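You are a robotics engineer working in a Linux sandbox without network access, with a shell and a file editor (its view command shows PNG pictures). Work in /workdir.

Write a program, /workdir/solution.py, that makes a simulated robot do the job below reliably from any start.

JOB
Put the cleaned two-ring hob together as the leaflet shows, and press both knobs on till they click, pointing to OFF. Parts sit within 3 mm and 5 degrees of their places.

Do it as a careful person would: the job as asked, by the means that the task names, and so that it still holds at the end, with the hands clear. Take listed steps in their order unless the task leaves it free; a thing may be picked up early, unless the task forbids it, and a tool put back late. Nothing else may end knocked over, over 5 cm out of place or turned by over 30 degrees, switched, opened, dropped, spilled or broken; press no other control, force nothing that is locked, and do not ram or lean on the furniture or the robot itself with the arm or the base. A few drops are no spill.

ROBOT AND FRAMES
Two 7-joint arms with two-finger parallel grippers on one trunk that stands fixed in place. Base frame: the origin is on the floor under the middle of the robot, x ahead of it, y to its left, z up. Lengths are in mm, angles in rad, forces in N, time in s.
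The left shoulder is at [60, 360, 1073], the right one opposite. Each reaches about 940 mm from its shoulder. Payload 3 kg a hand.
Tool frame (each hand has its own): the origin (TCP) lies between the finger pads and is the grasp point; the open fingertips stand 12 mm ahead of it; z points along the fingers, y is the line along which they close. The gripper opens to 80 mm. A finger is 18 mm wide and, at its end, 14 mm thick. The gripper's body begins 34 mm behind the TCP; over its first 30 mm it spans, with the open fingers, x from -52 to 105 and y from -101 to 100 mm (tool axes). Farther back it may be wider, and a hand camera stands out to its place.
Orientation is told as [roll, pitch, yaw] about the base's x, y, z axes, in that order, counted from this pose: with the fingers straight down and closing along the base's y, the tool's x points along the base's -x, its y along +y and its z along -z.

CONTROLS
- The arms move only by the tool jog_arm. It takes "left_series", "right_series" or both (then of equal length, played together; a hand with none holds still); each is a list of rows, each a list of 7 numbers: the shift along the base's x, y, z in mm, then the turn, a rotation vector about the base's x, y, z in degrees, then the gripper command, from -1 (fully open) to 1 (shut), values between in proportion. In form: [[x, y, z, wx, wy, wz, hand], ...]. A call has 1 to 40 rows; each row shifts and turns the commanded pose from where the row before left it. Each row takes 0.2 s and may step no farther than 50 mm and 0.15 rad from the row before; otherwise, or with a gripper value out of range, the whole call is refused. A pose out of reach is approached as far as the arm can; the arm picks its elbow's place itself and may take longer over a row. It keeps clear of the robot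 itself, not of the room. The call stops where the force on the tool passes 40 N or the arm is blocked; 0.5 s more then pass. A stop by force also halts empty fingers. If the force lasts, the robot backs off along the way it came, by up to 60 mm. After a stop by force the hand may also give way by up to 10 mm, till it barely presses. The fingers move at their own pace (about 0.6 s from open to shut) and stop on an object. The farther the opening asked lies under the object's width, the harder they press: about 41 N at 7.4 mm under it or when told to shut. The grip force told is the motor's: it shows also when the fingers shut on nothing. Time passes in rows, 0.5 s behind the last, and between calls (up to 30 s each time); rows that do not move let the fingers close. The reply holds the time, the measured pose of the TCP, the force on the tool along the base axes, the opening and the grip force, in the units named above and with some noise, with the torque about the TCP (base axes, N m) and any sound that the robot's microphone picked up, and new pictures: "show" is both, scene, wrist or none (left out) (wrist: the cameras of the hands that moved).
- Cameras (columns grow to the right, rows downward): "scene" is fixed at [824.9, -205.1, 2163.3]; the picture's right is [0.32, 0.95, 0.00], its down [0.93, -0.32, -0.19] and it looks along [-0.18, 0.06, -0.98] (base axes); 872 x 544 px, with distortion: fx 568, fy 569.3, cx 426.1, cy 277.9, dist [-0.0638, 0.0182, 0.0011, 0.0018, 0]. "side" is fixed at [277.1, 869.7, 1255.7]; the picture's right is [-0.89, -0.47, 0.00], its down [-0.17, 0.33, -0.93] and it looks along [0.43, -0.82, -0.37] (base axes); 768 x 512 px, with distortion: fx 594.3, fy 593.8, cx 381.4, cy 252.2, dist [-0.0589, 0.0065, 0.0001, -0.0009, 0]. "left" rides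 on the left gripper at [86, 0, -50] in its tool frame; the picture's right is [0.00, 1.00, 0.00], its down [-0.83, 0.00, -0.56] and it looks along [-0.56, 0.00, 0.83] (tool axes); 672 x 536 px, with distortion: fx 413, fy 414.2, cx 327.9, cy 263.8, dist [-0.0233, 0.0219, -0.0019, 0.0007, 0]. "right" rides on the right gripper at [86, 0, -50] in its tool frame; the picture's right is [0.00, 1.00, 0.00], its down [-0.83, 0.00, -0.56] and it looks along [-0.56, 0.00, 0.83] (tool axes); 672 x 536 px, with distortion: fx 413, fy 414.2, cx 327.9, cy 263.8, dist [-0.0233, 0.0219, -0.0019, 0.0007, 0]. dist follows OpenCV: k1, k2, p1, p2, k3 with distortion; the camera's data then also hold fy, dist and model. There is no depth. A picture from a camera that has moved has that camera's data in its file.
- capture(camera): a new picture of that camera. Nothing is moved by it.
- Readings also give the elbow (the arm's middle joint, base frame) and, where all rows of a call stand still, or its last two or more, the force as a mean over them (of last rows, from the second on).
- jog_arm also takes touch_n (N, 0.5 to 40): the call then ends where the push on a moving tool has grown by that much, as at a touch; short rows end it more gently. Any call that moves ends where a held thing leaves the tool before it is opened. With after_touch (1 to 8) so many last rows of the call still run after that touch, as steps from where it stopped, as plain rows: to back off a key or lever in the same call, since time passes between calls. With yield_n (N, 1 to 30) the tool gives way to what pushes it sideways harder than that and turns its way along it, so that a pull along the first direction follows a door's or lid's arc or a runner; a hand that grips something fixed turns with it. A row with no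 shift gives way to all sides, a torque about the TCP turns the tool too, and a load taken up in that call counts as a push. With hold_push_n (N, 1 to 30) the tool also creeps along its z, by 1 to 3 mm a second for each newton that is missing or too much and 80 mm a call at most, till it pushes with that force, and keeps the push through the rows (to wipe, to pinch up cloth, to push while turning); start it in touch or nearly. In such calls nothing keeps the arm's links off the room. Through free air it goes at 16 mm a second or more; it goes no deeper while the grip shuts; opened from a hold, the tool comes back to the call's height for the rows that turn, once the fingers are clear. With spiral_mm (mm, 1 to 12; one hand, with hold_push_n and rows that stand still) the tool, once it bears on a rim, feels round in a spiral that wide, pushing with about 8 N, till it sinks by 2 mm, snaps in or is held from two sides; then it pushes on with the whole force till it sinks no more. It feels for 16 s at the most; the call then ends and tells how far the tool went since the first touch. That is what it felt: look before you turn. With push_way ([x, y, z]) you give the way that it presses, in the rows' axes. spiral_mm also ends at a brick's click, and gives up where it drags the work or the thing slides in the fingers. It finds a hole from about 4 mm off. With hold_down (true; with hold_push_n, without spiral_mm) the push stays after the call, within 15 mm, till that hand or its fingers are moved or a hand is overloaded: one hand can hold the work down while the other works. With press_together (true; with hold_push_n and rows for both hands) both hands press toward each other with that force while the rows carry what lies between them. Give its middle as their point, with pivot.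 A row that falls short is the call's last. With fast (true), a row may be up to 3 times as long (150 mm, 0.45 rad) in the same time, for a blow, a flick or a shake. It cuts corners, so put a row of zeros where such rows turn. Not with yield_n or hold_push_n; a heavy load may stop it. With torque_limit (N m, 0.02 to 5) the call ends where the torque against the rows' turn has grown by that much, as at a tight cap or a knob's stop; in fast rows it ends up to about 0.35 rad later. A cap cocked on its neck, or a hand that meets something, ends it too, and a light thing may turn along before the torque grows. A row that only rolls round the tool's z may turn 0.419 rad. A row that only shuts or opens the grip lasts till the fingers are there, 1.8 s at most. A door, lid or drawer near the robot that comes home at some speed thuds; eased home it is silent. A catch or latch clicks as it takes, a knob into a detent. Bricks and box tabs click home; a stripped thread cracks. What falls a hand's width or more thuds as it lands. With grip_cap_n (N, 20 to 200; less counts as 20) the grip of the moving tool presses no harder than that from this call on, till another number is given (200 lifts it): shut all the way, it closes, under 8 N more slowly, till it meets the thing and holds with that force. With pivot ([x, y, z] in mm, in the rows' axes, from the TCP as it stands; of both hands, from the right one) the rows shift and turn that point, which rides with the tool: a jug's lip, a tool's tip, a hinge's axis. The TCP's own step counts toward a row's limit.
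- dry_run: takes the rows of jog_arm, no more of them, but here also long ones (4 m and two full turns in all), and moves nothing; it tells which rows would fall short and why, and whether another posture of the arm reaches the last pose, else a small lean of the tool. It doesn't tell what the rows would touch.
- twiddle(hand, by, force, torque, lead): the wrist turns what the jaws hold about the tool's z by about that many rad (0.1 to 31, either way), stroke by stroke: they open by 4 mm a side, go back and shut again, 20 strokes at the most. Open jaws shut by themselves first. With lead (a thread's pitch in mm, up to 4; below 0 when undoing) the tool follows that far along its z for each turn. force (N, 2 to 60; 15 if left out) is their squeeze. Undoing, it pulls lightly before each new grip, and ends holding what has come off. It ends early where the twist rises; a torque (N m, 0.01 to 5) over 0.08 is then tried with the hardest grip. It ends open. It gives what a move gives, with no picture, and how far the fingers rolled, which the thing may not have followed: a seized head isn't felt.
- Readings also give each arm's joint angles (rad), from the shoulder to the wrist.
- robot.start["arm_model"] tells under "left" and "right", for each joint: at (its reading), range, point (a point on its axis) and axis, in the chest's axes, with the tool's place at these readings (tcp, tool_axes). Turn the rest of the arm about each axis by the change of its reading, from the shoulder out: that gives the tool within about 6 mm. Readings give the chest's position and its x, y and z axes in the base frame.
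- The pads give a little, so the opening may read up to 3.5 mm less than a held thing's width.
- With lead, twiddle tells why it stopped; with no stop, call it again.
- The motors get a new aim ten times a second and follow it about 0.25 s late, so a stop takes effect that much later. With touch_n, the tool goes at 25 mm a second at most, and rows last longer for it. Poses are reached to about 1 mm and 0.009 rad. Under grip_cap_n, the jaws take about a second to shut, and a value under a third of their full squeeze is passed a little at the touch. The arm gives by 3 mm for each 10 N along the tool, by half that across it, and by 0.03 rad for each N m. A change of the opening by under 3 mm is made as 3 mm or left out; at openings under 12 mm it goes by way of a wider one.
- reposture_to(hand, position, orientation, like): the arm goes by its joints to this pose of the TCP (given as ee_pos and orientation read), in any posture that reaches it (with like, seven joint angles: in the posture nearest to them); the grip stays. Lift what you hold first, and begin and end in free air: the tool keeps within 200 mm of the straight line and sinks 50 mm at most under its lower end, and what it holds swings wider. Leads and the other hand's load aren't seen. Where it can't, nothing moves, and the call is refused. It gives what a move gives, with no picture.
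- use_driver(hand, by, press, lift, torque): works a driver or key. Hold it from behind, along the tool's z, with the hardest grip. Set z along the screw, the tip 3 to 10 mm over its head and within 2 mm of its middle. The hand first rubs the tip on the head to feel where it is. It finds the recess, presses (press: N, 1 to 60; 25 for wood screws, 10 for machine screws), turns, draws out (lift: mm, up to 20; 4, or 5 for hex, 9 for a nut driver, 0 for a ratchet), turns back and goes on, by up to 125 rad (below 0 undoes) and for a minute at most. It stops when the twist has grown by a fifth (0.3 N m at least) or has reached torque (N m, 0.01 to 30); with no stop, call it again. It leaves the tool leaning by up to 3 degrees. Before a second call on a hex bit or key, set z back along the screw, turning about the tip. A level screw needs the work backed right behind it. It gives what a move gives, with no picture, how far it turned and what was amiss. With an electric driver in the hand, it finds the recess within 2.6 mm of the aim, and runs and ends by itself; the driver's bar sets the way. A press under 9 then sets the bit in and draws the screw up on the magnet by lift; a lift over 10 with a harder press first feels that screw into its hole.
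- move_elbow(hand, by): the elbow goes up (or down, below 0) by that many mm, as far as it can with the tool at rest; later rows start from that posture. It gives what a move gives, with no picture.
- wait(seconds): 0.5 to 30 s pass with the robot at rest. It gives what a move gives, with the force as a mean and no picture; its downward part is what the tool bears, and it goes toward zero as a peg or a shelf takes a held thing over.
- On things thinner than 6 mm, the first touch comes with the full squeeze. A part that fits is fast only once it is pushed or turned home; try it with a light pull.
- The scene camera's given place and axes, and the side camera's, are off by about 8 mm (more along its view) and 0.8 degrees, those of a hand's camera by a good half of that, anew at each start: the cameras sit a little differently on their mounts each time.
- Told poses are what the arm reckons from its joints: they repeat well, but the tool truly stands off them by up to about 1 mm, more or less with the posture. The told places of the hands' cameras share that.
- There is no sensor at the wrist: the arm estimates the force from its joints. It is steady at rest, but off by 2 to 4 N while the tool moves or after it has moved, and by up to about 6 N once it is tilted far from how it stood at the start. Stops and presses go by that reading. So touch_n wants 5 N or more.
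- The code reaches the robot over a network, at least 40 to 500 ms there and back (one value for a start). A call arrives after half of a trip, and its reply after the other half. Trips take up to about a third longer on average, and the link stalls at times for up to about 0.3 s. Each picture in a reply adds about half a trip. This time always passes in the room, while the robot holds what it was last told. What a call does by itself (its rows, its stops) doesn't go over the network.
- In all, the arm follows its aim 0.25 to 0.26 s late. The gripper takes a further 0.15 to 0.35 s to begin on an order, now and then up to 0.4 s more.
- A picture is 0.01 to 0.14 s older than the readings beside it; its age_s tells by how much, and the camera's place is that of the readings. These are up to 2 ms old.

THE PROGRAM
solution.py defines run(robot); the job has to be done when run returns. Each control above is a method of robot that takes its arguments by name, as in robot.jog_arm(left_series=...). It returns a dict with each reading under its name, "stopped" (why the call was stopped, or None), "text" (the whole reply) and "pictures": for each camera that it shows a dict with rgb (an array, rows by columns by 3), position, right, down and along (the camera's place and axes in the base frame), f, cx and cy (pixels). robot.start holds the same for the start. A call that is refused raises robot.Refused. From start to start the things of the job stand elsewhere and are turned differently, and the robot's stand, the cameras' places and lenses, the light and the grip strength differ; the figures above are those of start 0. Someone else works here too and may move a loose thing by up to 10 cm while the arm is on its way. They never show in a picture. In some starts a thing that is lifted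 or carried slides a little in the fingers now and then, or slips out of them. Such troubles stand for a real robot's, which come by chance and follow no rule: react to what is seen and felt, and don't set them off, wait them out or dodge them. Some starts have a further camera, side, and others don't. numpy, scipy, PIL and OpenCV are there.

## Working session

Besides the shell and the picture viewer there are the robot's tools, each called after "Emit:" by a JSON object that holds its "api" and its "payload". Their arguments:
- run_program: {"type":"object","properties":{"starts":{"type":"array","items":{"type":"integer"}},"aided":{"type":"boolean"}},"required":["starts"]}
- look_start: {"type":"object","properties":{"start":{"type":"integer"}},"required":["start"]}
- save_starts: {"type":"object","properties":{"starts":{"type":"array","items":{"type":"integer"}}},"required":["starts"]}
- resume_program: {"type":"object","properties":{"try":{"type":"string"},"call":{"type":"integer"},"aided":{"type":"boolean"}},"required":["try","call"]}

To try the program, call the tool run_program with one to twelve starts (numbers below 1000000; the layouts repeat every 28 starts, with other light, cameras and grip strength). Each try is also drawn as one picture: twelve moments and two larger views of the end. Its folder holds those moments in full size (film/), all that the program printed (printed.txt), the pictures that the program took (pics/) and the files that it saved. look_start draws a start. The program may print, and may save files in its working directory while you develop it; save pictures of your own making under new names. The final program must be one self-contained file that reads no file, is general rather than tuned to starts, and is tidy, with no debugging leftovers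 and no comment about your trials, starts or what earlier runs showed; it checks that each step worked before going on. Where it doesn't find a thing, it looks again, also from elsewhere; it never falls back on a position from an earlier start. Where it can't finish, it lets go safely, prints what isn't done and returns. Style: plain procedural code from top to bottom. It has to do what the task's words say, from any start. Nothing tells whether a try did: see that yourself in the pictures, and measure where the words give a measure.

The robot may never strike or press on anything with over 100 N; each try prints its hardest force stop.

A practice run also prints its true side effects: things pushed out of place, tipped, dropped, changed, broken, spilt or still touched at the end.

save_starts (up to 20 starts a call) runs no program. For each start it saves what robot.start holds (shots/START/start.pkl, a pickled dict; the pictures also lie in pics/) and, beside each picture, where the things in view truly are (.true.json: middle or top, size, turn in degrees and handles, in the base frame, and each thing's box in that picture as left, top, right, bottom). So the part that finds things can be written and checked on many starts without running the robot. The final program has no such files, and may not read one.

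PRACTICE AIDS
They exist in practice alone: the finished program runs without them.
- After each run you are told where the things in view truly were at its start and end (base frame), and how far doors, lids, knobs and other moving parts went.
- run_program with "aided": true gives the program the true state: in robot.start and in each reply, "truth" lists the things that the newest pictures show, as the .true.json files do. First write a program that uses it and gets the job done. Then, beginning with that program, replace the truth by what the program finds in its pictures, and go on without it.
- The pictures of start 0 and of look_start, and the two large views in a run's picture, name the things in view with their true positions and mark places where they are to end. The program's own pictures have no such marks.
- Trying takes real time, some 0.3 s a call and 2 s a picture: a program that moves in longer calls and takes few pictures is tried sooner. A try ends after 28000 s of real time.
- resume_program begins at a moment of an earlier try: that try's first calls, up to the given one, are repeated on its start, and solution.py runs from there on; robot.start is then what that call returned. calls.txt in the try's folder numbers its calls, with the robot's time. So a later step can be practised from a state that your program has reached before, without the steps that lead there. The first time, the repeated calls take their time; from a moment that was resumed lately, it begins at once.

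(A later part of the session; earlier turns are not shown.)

Emit:
{"api": "run_program", "payload": {"starts": [24,26,40,43,46,48], "aided": true}}

```text
start 24: the program ran to its end; ended at 1012 s after 522 calls; force stops 0; side effects: none; picture: runs/019_start24/film.png
truly, at the start (base frame, mm): large drip pan middle [851.0, 305.0, 832.0], turned -90.0 degrees; large burner head middle [597.0, -598.0, 836.0], turned -50.0 degrees; large flame ring middle [692.0, 512.0, 832.0], turned -17.0 degrees; large burner cap middle [828.0, 515.0, 830.0], turned 87.0 degrees; large pan support middle [654.0, 300.0, 861.0], turned -90.0 degrees; small drip pan middle [807.0, -456.0, 832.0], turned 2.0 degrees; small burner head middle [583.0, 479.0, 836.0], turned -133.0 degrees; small flame ring middle [639.0, -770.0, 829.0], turned 1.0 degrees; small burner cap middle [780.0, -753.0, 827.0], turned -10.0 degrees; small pan support middle [644.0, -450.0, 856.0], turned -90.0 degrees; wok ring middle [861.0, -615.0, 835.0], turned 0.0 degrees; two-ring hob knob middle [860.0, 424.0, 837.0], turned -151.0 degrees; two-ring hob knob middle [639.0, -702.0, 837.0], turned 148.0 degrees; leaflet middle [898.0, -80.0, 1090.0], turned -90.0 degrees; two-ring hob middle [701.0, -90.0, 875.0], turned -90.0 degrees; drying mat middle [750.0, 370.0, 821.0], turned -90.0 degrees
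truly, at the end (base frame, mm): large drip pan middle [730.0, 49.0, 907.0], turned -149.0 degrees; large burner head middle [724.0, 50.0, 917.0], turned -91.0 degrees; large flame ring middle [730.0, 49.0, 931.0], turned 58.0 degrees; large burner cap middle [729.0, 50.0, 942.0], turned 147.0 degrees; large pan support middle [730.0, 50.0, 936.0], turned 0.0 degrees; small drip pan middle [729.0, -215.0, 907.0], turned 47.0 degrees; small burner head middle [725.0, -215.0, 917.0], turned -90.0 degrees; small flame ring middle [729.0, -216.0, 931.0], turned 31.0 degrees; small burner cap middle [730.0, -214.0, 942.0], turned -6.0 degrees; small pan support middle [729.0, -214.0, 931.0], turned 0.0 degrees; wok ring middle [730.0, 51.0, 976.0], turned 8.0 degrees; two-ring hob knob middle [601.0, -40.0, 915.0], turned -90.0 degrees; two-ring hob knob middle [601.0, -120.0, 915.0], turned -90.0 degrees; drying mat middle [751.0, 370.0, 821.0], turned -90.0 degrees; drying mat middle [750.0, -535.0, 821.0], turned -90.0 degrees
truly, parts that move: top left dish cupboard drawer slides from 0 (shut) to 308 (open) mm: 0 at the start, 0 to 0 on the way, 0 at the end; top right dish cupboard drawer slides from 0 (shut) to 308 (open) mm: 0 at the start, 0 to 0 on the way, 0 at the end; left dish cupboard door turns from 0 (shut) to 108 (open) degrees: 0 at the start, 0 to 0 on the way, 0 at the end; right dish cupboard door turns from 0 (shut) to 108 (open) degrees: 0 at the start, 0 to 0 on the way, 0 at the end
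large burner head: the large burner head has slipped out of the hand
large flame ring: the large flame ring has slipped out of the hand
small flame ring: the small flame ring has slipped out of the hand
large burner cap: the large burner cap has slipped out of the hand
large burner cap: the large burner cap has slipped out of the hand
large pan support: the large pan support has slipped out of the hand
large burner cap: there was no room to grip the large burner cap
small burner cap: the small burner cap has slipped out of the hand
small burner cap: the small burner cap has slipped out of the hand
wok ring: the wok ring has slipped out of the hand
left knob: the left knob has slipped out of the hand
right knob: the right knob has slipped out of the hand
The hob is put together.

start 26: the program ran to its end; ended at 1080 s after 478 calls; force stops 0; side effects: none; picture: runs/019_start26/film.png
truly, at the start (base frame, mm): large drip pan middle [851.0, 305.0, 832.0], turned -90.0 degrees; large burner head middle [549.0, -758.0, 833.0], turned -39.0 degrees; large flame ring middle [691.0, 455.0, 832.0], turned -90.0 degrees; large burner cap middle [784.0, 487.0, 830.0], turned -127.0 degrees; large pan support middle [654.0, 300.0, 861.0], turned -90.0 degrees; small drip pan middle [856.0, -477.0, 832.0], turned 84.0 degrees; small burner head middle [597.0, 447.0, 836.0], turned -50.0 degrees; small flame ring middle [792.0, -771.0, 829.0], turned 133.0 degrees; small burner cap middle [647.0, -758.0, 827.0], turned 173.0 degrees; small pan support middle [636.0, -461.0, 856.0], turned -91.0 degrees; wok ring middle [850.0, -630.0, 835.0], turned -1.0 degrees; two-ring hob knob middle [885.0, 436.0, 837.0], turned -99.0 degrees; two-ring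 hob knob middle [674.0, -583.0, 837.0], turned 4.0 degrees; leaflet middle [898.0, -80.0, 1090.0], turned -90.0 degrees; two-ring hob middle [701.0, -90.0, 875.0], turned -90.0 degrees; drying mat middle [750.0, 370.0, 821.0], turned -90.0 degrees
truly, at the end (base frame, mm): large drip pan middle [730.0, 50.0, 907.0], turned -148.0 degrees; large burner head middle [724.0, 50.0, 917.0], turned -89.0 degrees; large flame ring middle [730.0, 50.0, 931.0], turned -45.0 degrees; large burner cap middle [729.0, 50.0, 942.0], turned -66.0 degrees; large pan support middle [729.0, 49.0, 936.0], turned 180.0 degrees; small drip pan middle [728.0, -215.0, 907.0], turned -128.0 degrees; small burner head middle [724.0, -215.0, 917.0], turned -89.0 degrees; small flame ring middle [728.0, -214.0, 931.0], turned 138.0 degrees; small burner cap middle [729.0, -215.0, 942.0], turned 173.0 degrees; small pan support middle [729.0, -215.0, 931.0], turned -90.0 degrees; wok ring middle [730.0, 51.0, 976.0], turned 87.0 degrees; two-ring hob knob middle [601.0, -40.0, 915.0], turned -90.0 degrees; two-ring hob knob middle [601.0, -120.0, 915.0], turned -90.0 degrees; drying mat middle [750.0, 370.0, 821.0], turned -90.0 degrees; drying mat middle [741.0, -547.0, 821.0], turned -91.0 degrees
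truly, parts that move: top left dish cupboard drawer slides from 0 (shut) to 308 (open) mm: 0 at the start, 0 to 0 on the way, 0 at the end; top right dish cupboard drawer slides from 0 (shut) to 308 (open) mm: 0 at the start, 0 to 0 on the way, 0 at the end; right dish cupboard door turns from 0 (shut) to 108 (open) degrees: 0 at the start, 0 to 0 on the way, 0 at the end; left dish cupboard door turns from 0 (shut) to 108 (open) degrees: 0 at the start, 0 to 0 on the way, 0 at the end
large drip pan: the large drip pan has slipped out of the hand
small drip pan: the small drip pan has slipped out of the hand
small burner head: the small burner head has slipped out of the hand
small burner head: there was no room to grip the small burner head
small burner head: the small burner head has slipped out of the hand
small flame ring: the small flame ring has slipped out of the hand
large burner cap: the large burner cap has slipped out of the hand
small pan support: the small pan support has slipped out of the hand
wok ring: the wok ring has slipped out of the hand
left knob: the left knob has slipped out of the hand
The hob is put together.

start 40: the program ran to its end; ended at 1214 s after 394 calls; force stops 0; side effects: none; picture: runs/019_start40/film.png
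truly, at the start (base frame, mm): large drip pan middle [851.0, 305.0, 832.0], turned -90.0 degrees; large burner head middle [654.0, -660.0, 836.0], turned -110.0 degrees; large flame ring middle [695.0, 508.0, 832.0], turned -156.0 degrees; large burner cap middle [846.0, 500.0, 830.0], turned 89.0 degrees; large pan support middle [654.0, 300.0, 861.0], turned -90.0 degrees; small drip pan middle [831.0, -455.0, 832.0], turned -90.0 degrees; small burner head middle [597.0, 447.0, 836.0], turned -50.0 degrees; small flame ring middle [729.0, -573.0, 832.0], turned -60.0 degrees; small burner cap middle [660.0, -778.0, 827.0], turned 58.0 degrees; small pan support middle [644.0, -450.0, 856.0], turned -90.0 degrees; wok ring middle [869.0, -620.0, 835.0], turned -83.0 degrees; two-ring hob knob middle [917.0, 428.0, 837.0], turned -74.0 degrees; two-ring hob knob middle [737.0, -771.0, 834.0], turned -96.0 degrees; two-ring hob middle [701.0, -90.0, 875.0], turned -90.0 degrees; leaflet middle [898.0, -80.0, 1090.0], turned -90.0 degrees
truly, at the end (base frame, mm): large drip pan middle [729.0, 50.0, 907.0], turned -159.0 degrees; large burner head middle [725.0, 50.0, 917.0], turned -90.0 degrees; large flame ring middle [729.0, 49.0, 931.0], turned -156.0 degrees; large burner cap middle [730.0, 49.0, 942.0], turned -167.0 degrees; large pan support middle [729.0, 50.0, 936.0], turned 0.0 degrees; small drip pan middle [729.0, -214.0, 907.0], turned -46.0 degrees; small burner head middle [724.0, -215.0, 917.0], turned -91.0 degrees; small flame ring middle [730.0, -215.0, 931.0], turned -40.0 degrees; small burner cap middle [730.0, -215.0, 942.0], turned 58.0 degrees; small pan support middle [692.0, -519.0, 856.0], turned 96.0 degrees; wok ring middle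 [869.0, -620.0, 835.0], turned -83.0 degrees; two-ring hob knob middle [917.0, 428.0, 837.0], turned -74.0 degrees; two-ring hob knob middle [737.0, -771.0, 834.0], turned -96.0 degrees; drying mat middle [750.0, 370.0, 821.0], turned -90.0 degrees; drying mat middle [750.0, -534.0, 821.0], turned -90.0 degrees
truly, parts that move: top left dish cupboard drawer slides from 0 (shut) to 308 (open) mm: 0 at the start, 0 to 0 on the way, 0 at the end; top right dish cupboard drawer slides from 0 (shut) to 308 (open) mm: 0 at the start, 0 to 0 on the way, 0 at the end; left dish cupboard door turns from 0 (shut) to 108 (open) degrees: 0 at the start, 0 to 0 on the way, 0 at the end; right dish cupboard door turns from 0 (shut) to 108 (open) degrees: 0 at the start, 0 to 0 on the way, 0 at the end
large drip pan: the large drip pan has slipped out of the hand
large burner head: the large burner head has slipped out of the hand
large burner head: the large burner head has slipped out of the hand
small burner head: the small burner head has slipped out of the hand
small burner head: there was no room to grip the small burner head
small flame ring: the small flame ring has slipped out of the hand
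large burner cap: the large burner cap has slipped out of the hand
large pan support: the large pan support has slipped out of the hand
small pan support: the small pan support has slipped out of the hand
Stopped: the small pan support was not found
Not done: small pan support, wok ring, left knob, right knob

start 43: the program ran to its end; ended at 808 s after 390 calls; force stops 0; side effects: none; picture: runs/019_start43/film.png
truly, at the start (base frame, mm): large drip pan middle [848.0, 312.0, 832.0], turned -91.0 degrees; large burner head middle [594.0, -608.0, 836.0], turned -51.0 degrees; large flame ring middle [685.0, 502.0, 832.0], turned -136.0 degrees; large burner cap middle [782.0, 522.0, 830.0], turned 117.0 degrees; large pan support middle [634.0, 296.0, 861.0], turned 177.0 degrees; small drip pan middle [829.0, -468.0, 832.0], turned -91.0 degrees; small burner head middle [572.0, 520.0, 836.0], turned -75.0 degrees; small flame ring middle [849.0, -580.0, 832.0], turned 99.0 degrees; small burner cap middle [703.0, -747.0, 827.0], turned 1.0 degrees; small pan support middle [642.0, -460.0, 856.0], turned -91.0 degrees; wok ring middle [855.0, -693.0, 835.0], turned -6.0 degrees; two-ring hob knob middle [831.0, 434.0, 837.0], turned 1.0 degrees; two-ring hob knob middle [745.0, -577.0, 837.0], turned 123.0 degrees; leaflet middle [898.0, -80.0, 1090.0], turned -90.0 degrees; two-ring hob middle [701.0, -90.0, 875.0], turned -90.0 degrees; drying mat middle [748.0, 379.0, 821.0], turned -91.0 degrees
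truly, at the end (base frame, mm): large drip pan middle [729.0, 50.0, 907.0], turned -155.0 degrees; large burner head middle [724.0, 50.0, 917.0], turned -90.0 degrees; large flame ring middle [729.0, 50.0, 931.0], turned -107.0 degrees; large burner cap middle [730.0, 50.0, 942.0], turned 117.0 degrees; large pan support middle [730.0, 50.0, 936.0], turned 180.0 degrees; small drip pan middle [729.0, -215.0, 907.0], turned -75.0 degrees; small burner head middle [725.0, -215.0, 917.0], turned -90.0 degrees; small flame ring middle [731.0, -215.0, 931.0], turned 101.0 degrees; small burner cap middle [730.0, -215.0, 942.0], turned 2.0 degrees; small pan support middle [729.0, -214.0, 931.0], turned -90.0 degrees; wok ring middle [730.0, 50.0, 976.0], turned 8.0 degrees; two-ring hob knob middle [601.0, -40.0, 915.0], turned -90.0 degrees; two-ring hob knob middle [601.0, -120.0, 915.0], turned -90.0 degrees; drying mat middle [749.0, 378.0, 821.0], turned -91.0 degrees; drying mat middle [747.0, -547.0, 821.0], turned -91.0 degrees
truly, parts that move: top left dish cupboard drawer slides from 0 (shut) to 308 (open) mm: 0 at the start, 0 to 0 on the way, 0 at the end; top right dish cupboard drawer slides from 0 (shut) to 308 (open) mm: 0 at the start, 0 to 0 on the way, 0 at the end; left dish cupboard door turns from 0 (shut) to 108 (open) degrees: 0 at the start, 0 to 0 on the way, 0 at the end
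large drip pan: the large drip pan has slipped out of the hand
large burner head: the large burner head has slipped out of the hand
large flame ring: the large flame ring has slipped out of the hand
small flame ring: the small flame ring has slipped out of the hand
small burner cap: the small burner cap has slipped out of the hand
left knob: the left knob has slipped out of the hand
The hob is put together.

start 46: the program ran to its end; ended at 682 s after 279 calls; force stops 0; side effects: none; picture: runs/019_start46/film.png
truly, at the start (base frame, mm): large drip pan middle [851.0, 305.0, 832.0], turned -90.0 degrees; large burner head middle [589.0, -790.0, 833.0], turned 100.0 degrees; large flame ring middle [694.0, 499.0, 832.0], turned -54.0 degrees; large burner cap middle [838.0, 519.0, 830.0], turned 87.0 degrees; large pan support middle [654.0, 300.0, 861.0], turned -90.0 degrees; small drip pan middle [831.0, -455.0, 832.0], turned -90.0 degrees; small burner head middle [569.0, 477.0, 836.0], turned -172.0 degrees; small flame ring middle [703.0, -685.0, 832.0], turned 144.0 degrees; small burner cap middle [694.0, -772.0, 827.0], turned 5.0 degrees; small pan support middle [644.0, -450.0, 856.0], turned -90.0 degrees; wok ring middle [831.0, -615.0, 835.0], turned 88.0 degrees; two-ring hob knob middle [823.0, 446.0, 837.0], turned -123.0 degrees; two-ring hob knob middle [670.0, -613.0, 837.0], turned 78.0 degrees; two-ring hob middle [701.0, -90.0, 875.0], turned -90.0 degrees; leaflet middle [898.0, -80.0, 1090.0], turned -90.0 degrees; drying mat middle [750.0, 370.0, 821.0], turned -90.0 degrees
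truly, at the end (base frame, mm): large drip pan middle [729.0, 51.0, 907.0], turned 44.0 degrees; large burner head middle [725.0, 50.0, 917.0], turned -89.0 degrees; large flame ring middle [730.0, 50.0, 931.0], turned -54.0 degrees; large burner cap middle [838.0, 519.0, 830.0], turned 87.0 degrees; large pan support middle [653.0, 300.0, 861.0], turned -90.0 degrees; small drip pan middle [729.0, -215.0, 907.0], turned -46.0 degrees; small burner head middle [724.0, -215.0, 917.0], turned -90.0 degrees; small flame ring middle [648.0, -79.0, 907.0], turned 143.0 degrees; small burner cap middle [694.0, -772.0, 827.0], turned 5.0 degrees; small pan support middle [648.0, -470.0, 856.0], turned -90.0 degrees; wok ring middle [832.0, -614.0, 835.0], turned 88.0 degrees; two-ring hob knob middle [823.0, 446.0, 837.0], turned -123.0 degrees; two-ring hob knob middle [671.0, -612.0, 837.0], turned 78.0 degrees; drying mat middle [750.0, 370.0, 821.0], turned -90.0 degrees; drying mat middle [751.0, -534.0, 821.0], turned -90.0 degrees
truly, parts that move: top left dish cupboard drawer slides from 0 (shut) to 308 (open) mm: 0 at the start, 0 to 0 on the way, 0 at the end; top right dish cupboard drawer slides from 0 (shut) to 308 (open) mm: 0 at the start, 0 to 0 on the way, 0 at the end; right dish cupboard door turns from 0 (shut) to 108 (open) degrees: 0 at the start, 0 to 0 on the way, 0 at the end; left dish cupboard door turns from 0 (shut) to 108 (open) degrees: 0 at the start, 0 to 0 on the way, 0 at the end
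large drip pan: the large drip pan has slipped out of the hand
small drip pan: the small drip pan has slipped out of the hand
small drip pan: the small drip pan has slipped out of the hand
large burner head: the large burner head has slipped out of the hand
large flame ring: the large flame ring has slipped out of the hand
small flame ring: the small flame ring has slipped out of the hand
small flame ring: there was no room to grip the small flame ring
Stopped: it found no way there; nothing moved
Not done: small flame ring, large burner cap, small burner cap, large pan support, small pan support, wok ring, left knob, right knob

start 48: the program ran to its end; ended at 1105 s after 481 calls; force stops 0; side effects: none; picture: runs/019_start48/film.png
truly, at the start (base frame, mm): large drip pan middle [851.0, 305.0, 832.0], turned -90.0 degrees; large burner head middle [594.0, -589.0, 836.0], turned 10.0 degrees; large flame ring middle [666.0, 478.0, 832.0], turned 112.0 degrees; large burner cap middle [771.0, 491.0, 830.0], turned 168.0 degrees; large pan support middle [654.0, 300.0, 861.0], turned -90.0 degrees; small drip pan middle [825.0, -465.0, 832.0], turned 2.0 degrees; small burner head middle [579.0, 444.0, 836.0], turned 108.0 degrees; small flame ring middle [762.0, -741.0, 829.0], turned 6.0 degrees; small burner cap middle [681.0, -691.0, 830.0], turned -159.0 degrees; small pan support middle [644.0, -450.0, 856.0], turned -90.0 degrees; wok ring middle [861.0, -615.0, 835.0], turned 0.0 degrees; two-ring hob knob middle [873.0, 526.0, 837.0], turned -135.0 degrees; two-ring hob knob middle [604.0, -689.0, 837.0], turned 36.0 degrees; leaflet middle [898.0, -80.0, 1090.0], turned -90.0 degrees; two-ring hob middle [701.0, -90.0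, 875.0], turned -90.0 degrees
truly, at the end (base frame, mm): large drip pan middle [730.0, 48.0, 907.0], turned -121.0 degrees; large burner head middle [724.0, 49.0, 917.0], turned -90.0 degrees; large flame ring middle [730.0, 48.0, 931.0], turned 112.0 degrees; large burner cap middle [730.0, 49.0, 942.0], turned -162.0 degrees; large pan support middle [729.0, 49.0, 936.0], turned -90.0 degrees; small drip pan middle [729.0, -216.0, 907.0], turned 7.0 degrees; small burner head middle [725.0, -215.0, 917.0], turned -90.0 degrees; small flame ring middle [729.0, -215.0, 931.0], turned 6.0 degrees; small burner cap middle [729.0, -214.0, 942.0], turned -159.0 degrees; small pan support middle [729.0, -215.0, 931.0], turned 0.0 degrees; wok ring middle [730.0, 51.0, 976.0], turned 90.0 degrees; two-ring hob knob middle [601.0, -40.0, 915.0], turned -90.0 degrees; two-ring hob knob middle [601.0, -120.0, 915.0], turned -90.0 degrees; drying mat middle [751.0, 370.0, 821.0], turned -90.0 degrees; drying mat middle [750.0, -535.0, 821.0], turned -90.0 degrees
truly, parts that move: top left dish cupboard drawer slides from 0 (shut) to 308 (open) mm: 0 at the start, 0 to 0 on the way, 0 at the end; top right dish cupboard drawer slides from 0 (shut) to 308 (open) mm: 0 at the start, 0 to 0 on the way, 0 at the end; left dish cupboard door turns from 0 (shut) to 108 (open) degrees: 0 at the start, 0 to 0 on the way, 0 at the end
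large drip pan: the large drip pan has slipped out of the hand
small drip pan: the small drip pan has slipped out of the hand
small drip pan: the small drip pan has slipped out of the hand
large burner head: the large burner head has slipped out of the hand
small flame ring: the small flame ring has slipped out of the hand
large burner cap: the large burner cap has slipped out of the hand
large pan support: the large pan support has slipped out of the hand
large pan support: the large pan support has slipped out of the hand
small pan support: the small pan support has slipped out of the hand
left knob: the left knob has slipped out of the hand
right knob: the right knob has slipped out of the hand
The hob is put together.
```

```bash
cd /workdir; wc src/*.py; python dev/inj.py 019 2>&1 | tail -120
```

```text
  226  1467  9935 src/a_shapes.py
  209  1425 11459 src/b_vision.py
  146  1061  7722 src/c_find.py
  331  2447 18180 src/d_plan.py
  532  2949 24420 src/e_act.py
 1444  9349 71716 total
##### 019_start24
large burner head [ 605.1 -514.   926.2] v27:0.76 FOUND (599.1,-544.8,822.4 y31.2 t0.5) v28:0.73 v31:0.79 SEATED ==
large flame ring [773.3 140.9 963.7] v42:0.78 FOUND (785.8,174.6,897.6 y0.0 t0.3) v43:0.80 v46:0.81 SEATED ==
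small flame ring [ 676.6 -733.5  876.6] v50:0.79 FOUND (639.3,-768.6,819.0 y0.0 t1.1) v51:0.78 v54:0.79 SEATED ==
large burner cap [828.2 514.  865.8] v57:0.86 FOUND (828.2,513.6,822.3 y0.0 t0.3) v58:0.80 ==SLIP
large burner cap [768.6 230.6 930.3] v61:0.84 FOUND (777.2,267.4,822.8 y0.0 t0.1) [ASIDE large pan suppor] v62:0.73 ==SLIP
large pan support [620.8 265.6 910.6] v64:0.75 FOUND (654.5,302.1,823.0 y-0.1 t0.5) v65:0.74 [there was no room to g] v69:0.91 FOUND (777.3,267.4,822.9 y-0.0 t0.2) v70:0.80 v73:0.90 SEATED ==
small burner cap [ 779.5 -752.9  862.7] v76:0.93 FOUND (780.2,-752.9,819.6 y-0.0 t0.4) v77:0.91 ==SLIP
small burner cap [ 763.  -550.8  870.5] v80:0.77 FOUND (758.4,-581.5,821.7 y-0.0 t0.5) v81:0.81 v84:0.86 SEATED ==
wok ring [ 669.5 -387.4  930.6] v96:0.79 FOUND (728.6,-442.6,823.2 y0.0 t0.5) v97:0.63 v100:0.83 SEATED ==
left knob [612.4 -59.6 953.5] v107:0.87 FOUND (615.6,-67.5,897.8 y-5.2 t0.5) v108:0.83 v111:0.90 SEATED ==
right knob [ 708.5 -503.7  860.6] v115:0.11(!101) v116:0.06(!67) v117:0.06(!62) v118:0.08(!66) v119:0.09(!100) v120:0.09(!54) v122:0.82 FOUND (712.9,-633.9,821.9 y-84.3 t0.9) v123:0.85 v126:0.89 SEATED [PRINT The hob is put t]
['VERDICT ok']
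##### 019_start26
large drip pan [786.  353.4 953.5] v22:0.86 FOUND (845.8,310.5,823.5 y0.0 t0.1) v23:0.75 v26:0.83 SEATED ==
small drip pan [ 727.8 -283.9  964.8] v30:0.86t19 FOUND (732.6,-233.2,918.0 y72.7 t18.7) v31:0.82t19 v34:0.90 SEATED ==
small burner head [663.1 337.5 927.8] v44:0.42(!8)t42 v45:0.58(!4)t42 v46:0.72t42 FOUND (640.4,377.9,829.3 y89.7 t42.0) [ASIDE large pan suppor] v47:0.77 [there was no room to g] v51:0.78t42 FOUND (641.9,375.6,827.3 y37.5 t41.5) v52:0.77t42 ==SLIP
small burner head REAL v54:0.76t42 FOUND (609.8,382.6,827.6 y135.6 t40.9) v55:0.74t42 v58:0.77 v61:0.78 SEATED ==
small flame ring [ 738.4 -607.4  856.3] v70:0.79 FOUND (743.5,-641.5,822.6 y0.0 t0.8) v71:0.83 v74:0.83 SEATED ==
large burner cap [677.6 429.3 878.8] v78:0.84 FOUND (720.3,453.3,822.7 y0.0 t0.4) v79:0.86 v82:0.87 SEATED ==
small pan support [ 606.4 -488.9  911.1] v93:0.78 FOUND (636.1,-460.3,823.1 y88.6 t0.4) v94:0.81 v97:0.78 SEATED ==
wok ring [ 674.8 -289.7  995.9] v102:0.86t50 FOUND (726.7,-360.8,870.9 y0.2 t49.6) v103:0.74t50 v106:0.88 SEATED ==
left knob [762.4 379.7 863. ] v110:0.87 FOUND (784.8,379.0,823.0 y7.4 t0.8) v111:0.80 v114:0.84 SEATED ==
['VERDICT ok']
##### 019_start40
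large drip pan [749.7 127.5 966.1] v18:0.82t4 FOUND (722.1,70.9,902.7 y0.0 t3.8) v19:0.81t4 v20:0.74t4 v23:0.87 SEATED ==
large burner head [ 739.4 -555.2  879.8] v31:0.82t34 FOUND (705.6,-603.2,828.0 y-17.3 t34.1) v32:0.80t34 ==SLIP
large burner head [ 760.7 -244.9  964.4] v35:0.74t15 FOUND (773.5,-282.7,900.1 y0.4 t14.7) v36:0.76t15 v39:0.80 SEATED ==
small burner head [603.3 414.8 934.9] v43:0.76t42 FOUND (608.8,417.3,827.2 y29.8 t40.8) v44:0.40(!6)t42 v46:0.77t42 FOUND (608.5,417.6,827.3 y28.0 t40.7) v47:0.57(!10)t42 [there was no room to g] v49:0.75t42 FOUND (608.4,417.2,827.3 y29.4 t40.4) v50:0.80t42 v53:0.76t42 v56:0.76 SEATED ==
small flame ring [ 758.4 -427.5  916.4] v64:0.81 FOUND (755.7,-445.3,822.7 y0.0 t0.3) v65:0.82 v68:0.78 SEATED ==
large burner cap [813.7 268.9 918.1] v72:0.94 FOUND (820.3,288.7,823.2 y0.0 t0.2) v73:0.89 v74:0.88 v77:0.88 SEATED ==
large pan support [695.8  82.9 992.9] v85:0.66(!4)t9 FOUND (722.8,69.9,907.2 y-0.5 t8.5) v86:0.76t9 v89:0.79 SEATED ==
small pan support [ 665.4 -282.8 1025.4] FOUND False [the small pan support ] [small pan support, wok]
["VERDICT ['small pan support [ -37. -304.  -75.] yaw 6 tilt 180', 'wok ring [ 140.  -670.  -140.6] yaw 0 tilt 0', 'left knob [315.9 468.9 -77.4] yaw 16 tilt 0', 'right knob [315.9 547.1 -77.4] yaw 16 tilt 0']"]
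##### 019_start43
large drip pan [765.7 342.4 948.2] v18:0.84 FOUND (837.5,302.8,823.1 y0.0 t0.1) v19:0.78 v22:0.85 SEATED ==
large burner head [ 780.2 -377.5  936.2] v30:0.75 FOUND (779.0,-402.3,822.7 y27.6 t0.6) v31:0.69 v34:0.69 SEATED ==
large flame ring [714.  426.4 882.6] v48:0.81 FOUND (673.2,456.6,822.3 y0.0 t0.2) v49:0.81 v52:0.83 SEATED ==
small flame ring [ 811.8 -516.4  855. ] v56:0.79 FOUND (841.2,-565.4,822.3 y-0.0 t0.3) v57:0.75 v60:0.78 SEATED ==
small burner cap [ 703.1 -746.8  863.1] v67:0.89 FOUND (702.7,-747.0,819.8 y0.0 t0.3) v68:0.83 v71:0.88 SEATED ==
left knob [646.3 274.6 877.7] v87:0.81 FOUND (663.0,307.0,822.1 y64.3 t1.0) v88:0.85 v91:0.80 SEATED ==
['VERDICT ok']
##### 019_start46
large drip pan [745.2 309.7 947.2] v18:0.89 FOUND (826.0,277.0,823.2 y0.0 t0.2) v19:0.75 v22:0.86 SEATED ==
small drip pan [ 782.9 -503.6  866.9] v25:0.86 FOUND (832.1,-454.1,823.2 y0.0 t0.4) v26:0.82 ==SLIP
small drip pan [ 729.  -283.4  959.9] v29:0.88 FOUND (729.1,-214.2,898.4 y-0.0 t0.4) v30:0.89 SEATED ==
large burner head [ 612.7 -762.6  861.1] v34:0.85 FOUND (591.7,-782.9,820.1 y-168.8 t0.4) v35:0.77 v38:0.76 SEATED ==
large flame ring [783.7 350.1 866.1] v49:0.82 FOUND (764.1,392.0,823.2 y-0.0 t0.2) v50:0.84 v53:0.82 SEATED ==
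small flame ring [ 743.1 -318.1  956. ] v57:0.70t180 FOUND (747.1,-384.4,841.6 y151.3 t178.7) [ASIDE small pan suppor] v58:0.78 [there was no room to g] v62:0.77t180 FOUND (746.8,-384.5,841.8 y148.4 t178.5) v63:0.67t180 HANDOVER [it found no way there;] [small flame ring, larg]
["VERDICT ['small flame ring [-81.  136.  -24.2] yaw 0 tilt 0', 'large burner cap [ 109.  469. -112.] yaw 0 tilt 0', 'small burner cap [ -35. -557. -115.] yaw 0 tilt 0', 'large pan support [-76. 250. -75.] yaw 0 tilt 0', 'small pan support [ -81. -255.  -75.] yaw 0 tilt 0', 'wok ring [ 103.  -664.  -140.6] yaw 0 tilt 0', 'left knob [221.9 486.9 -77.4] yaw -33 tilt 0', 'right knob [  69.9 -492.9  -77.4] yaw 168 tilt 0']"]
##### 019_start48
large drip pan [794.3 362.  865.8] v17:0.85 FOUND (850.6,306.0,823.2 y0.0 t0.5) v18:0.76 v21:0.81 SEATED ==
small drip pan [ 752.4 -474.3  949.5] v25:0.82 FOUND (809.3,-451.9,822.4 y-0.0 t0.4) v26:0.79 ==SLIP
small drip pan [ 760.4 -500.3  942. ] v29:0.85 FOUND (802.4,-454.3,822.4 y-0.0 t0.4) v30:0.79 v33:0.89 SEATED ==
large burner head [ 632.4 -277.8  939.6] v37:0.70 FOUND (632.7,-310.7,896.9 y67.4 t1.1) v38:0.75 v41:0.74 SEATED ==
small flame ring [ 758.1 -694.3  854.8] v56:0.78 FOUND (761.7,-741.9,818.4 y-0.0 t0.8) v57:0.73 v60:0.75 SEATED ==
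large burner cap [781.8 286.9 880. ] v64:0.90 FOUND (783.0,316.9,823.1 y0.0 t0.5) v65:0.41(!63) v67:0.86 FOUND (808.2,361.9,822.2 y0.0 t0.5) v68:0.90 v71:0.91 SEATED ==
large pan support [621.  265.6 910.9] v78:0.76 FOUND (654.4,297.5,823.1 y-0.6 t0.6) v79:0.77 v80:0.68 ==SLIP
large pan support [689.9 275.1 992.9] v83:0.75t26 FOUND (661.7,251.7,862.0 y-78.6 t26.2) v84:0.75t26 v87:0.75 SEATED ==
small pan support [ 628.9 -391.7  973.4] v91:0.75 FOUND (654.1,-430.9,822.5 y7.7 t0.6) v92:0.75 v95:0.75 SEATED ==
left knob [682.6 341.6 852.8] v103:0.85 FOUND (714.9,369.5,823.4 y18.4 t1.1) v104:0.88 v107:0.92 SEATED ==
right knob [ 603.7 -689.1  874.2] v110:0.77 FOUND (604.7,-689.0,819.5 y126.4 t1.8) v111:0.64 v114:0.85 SEATED [PRINT The hob is put t]
['VERDICT ok']
```

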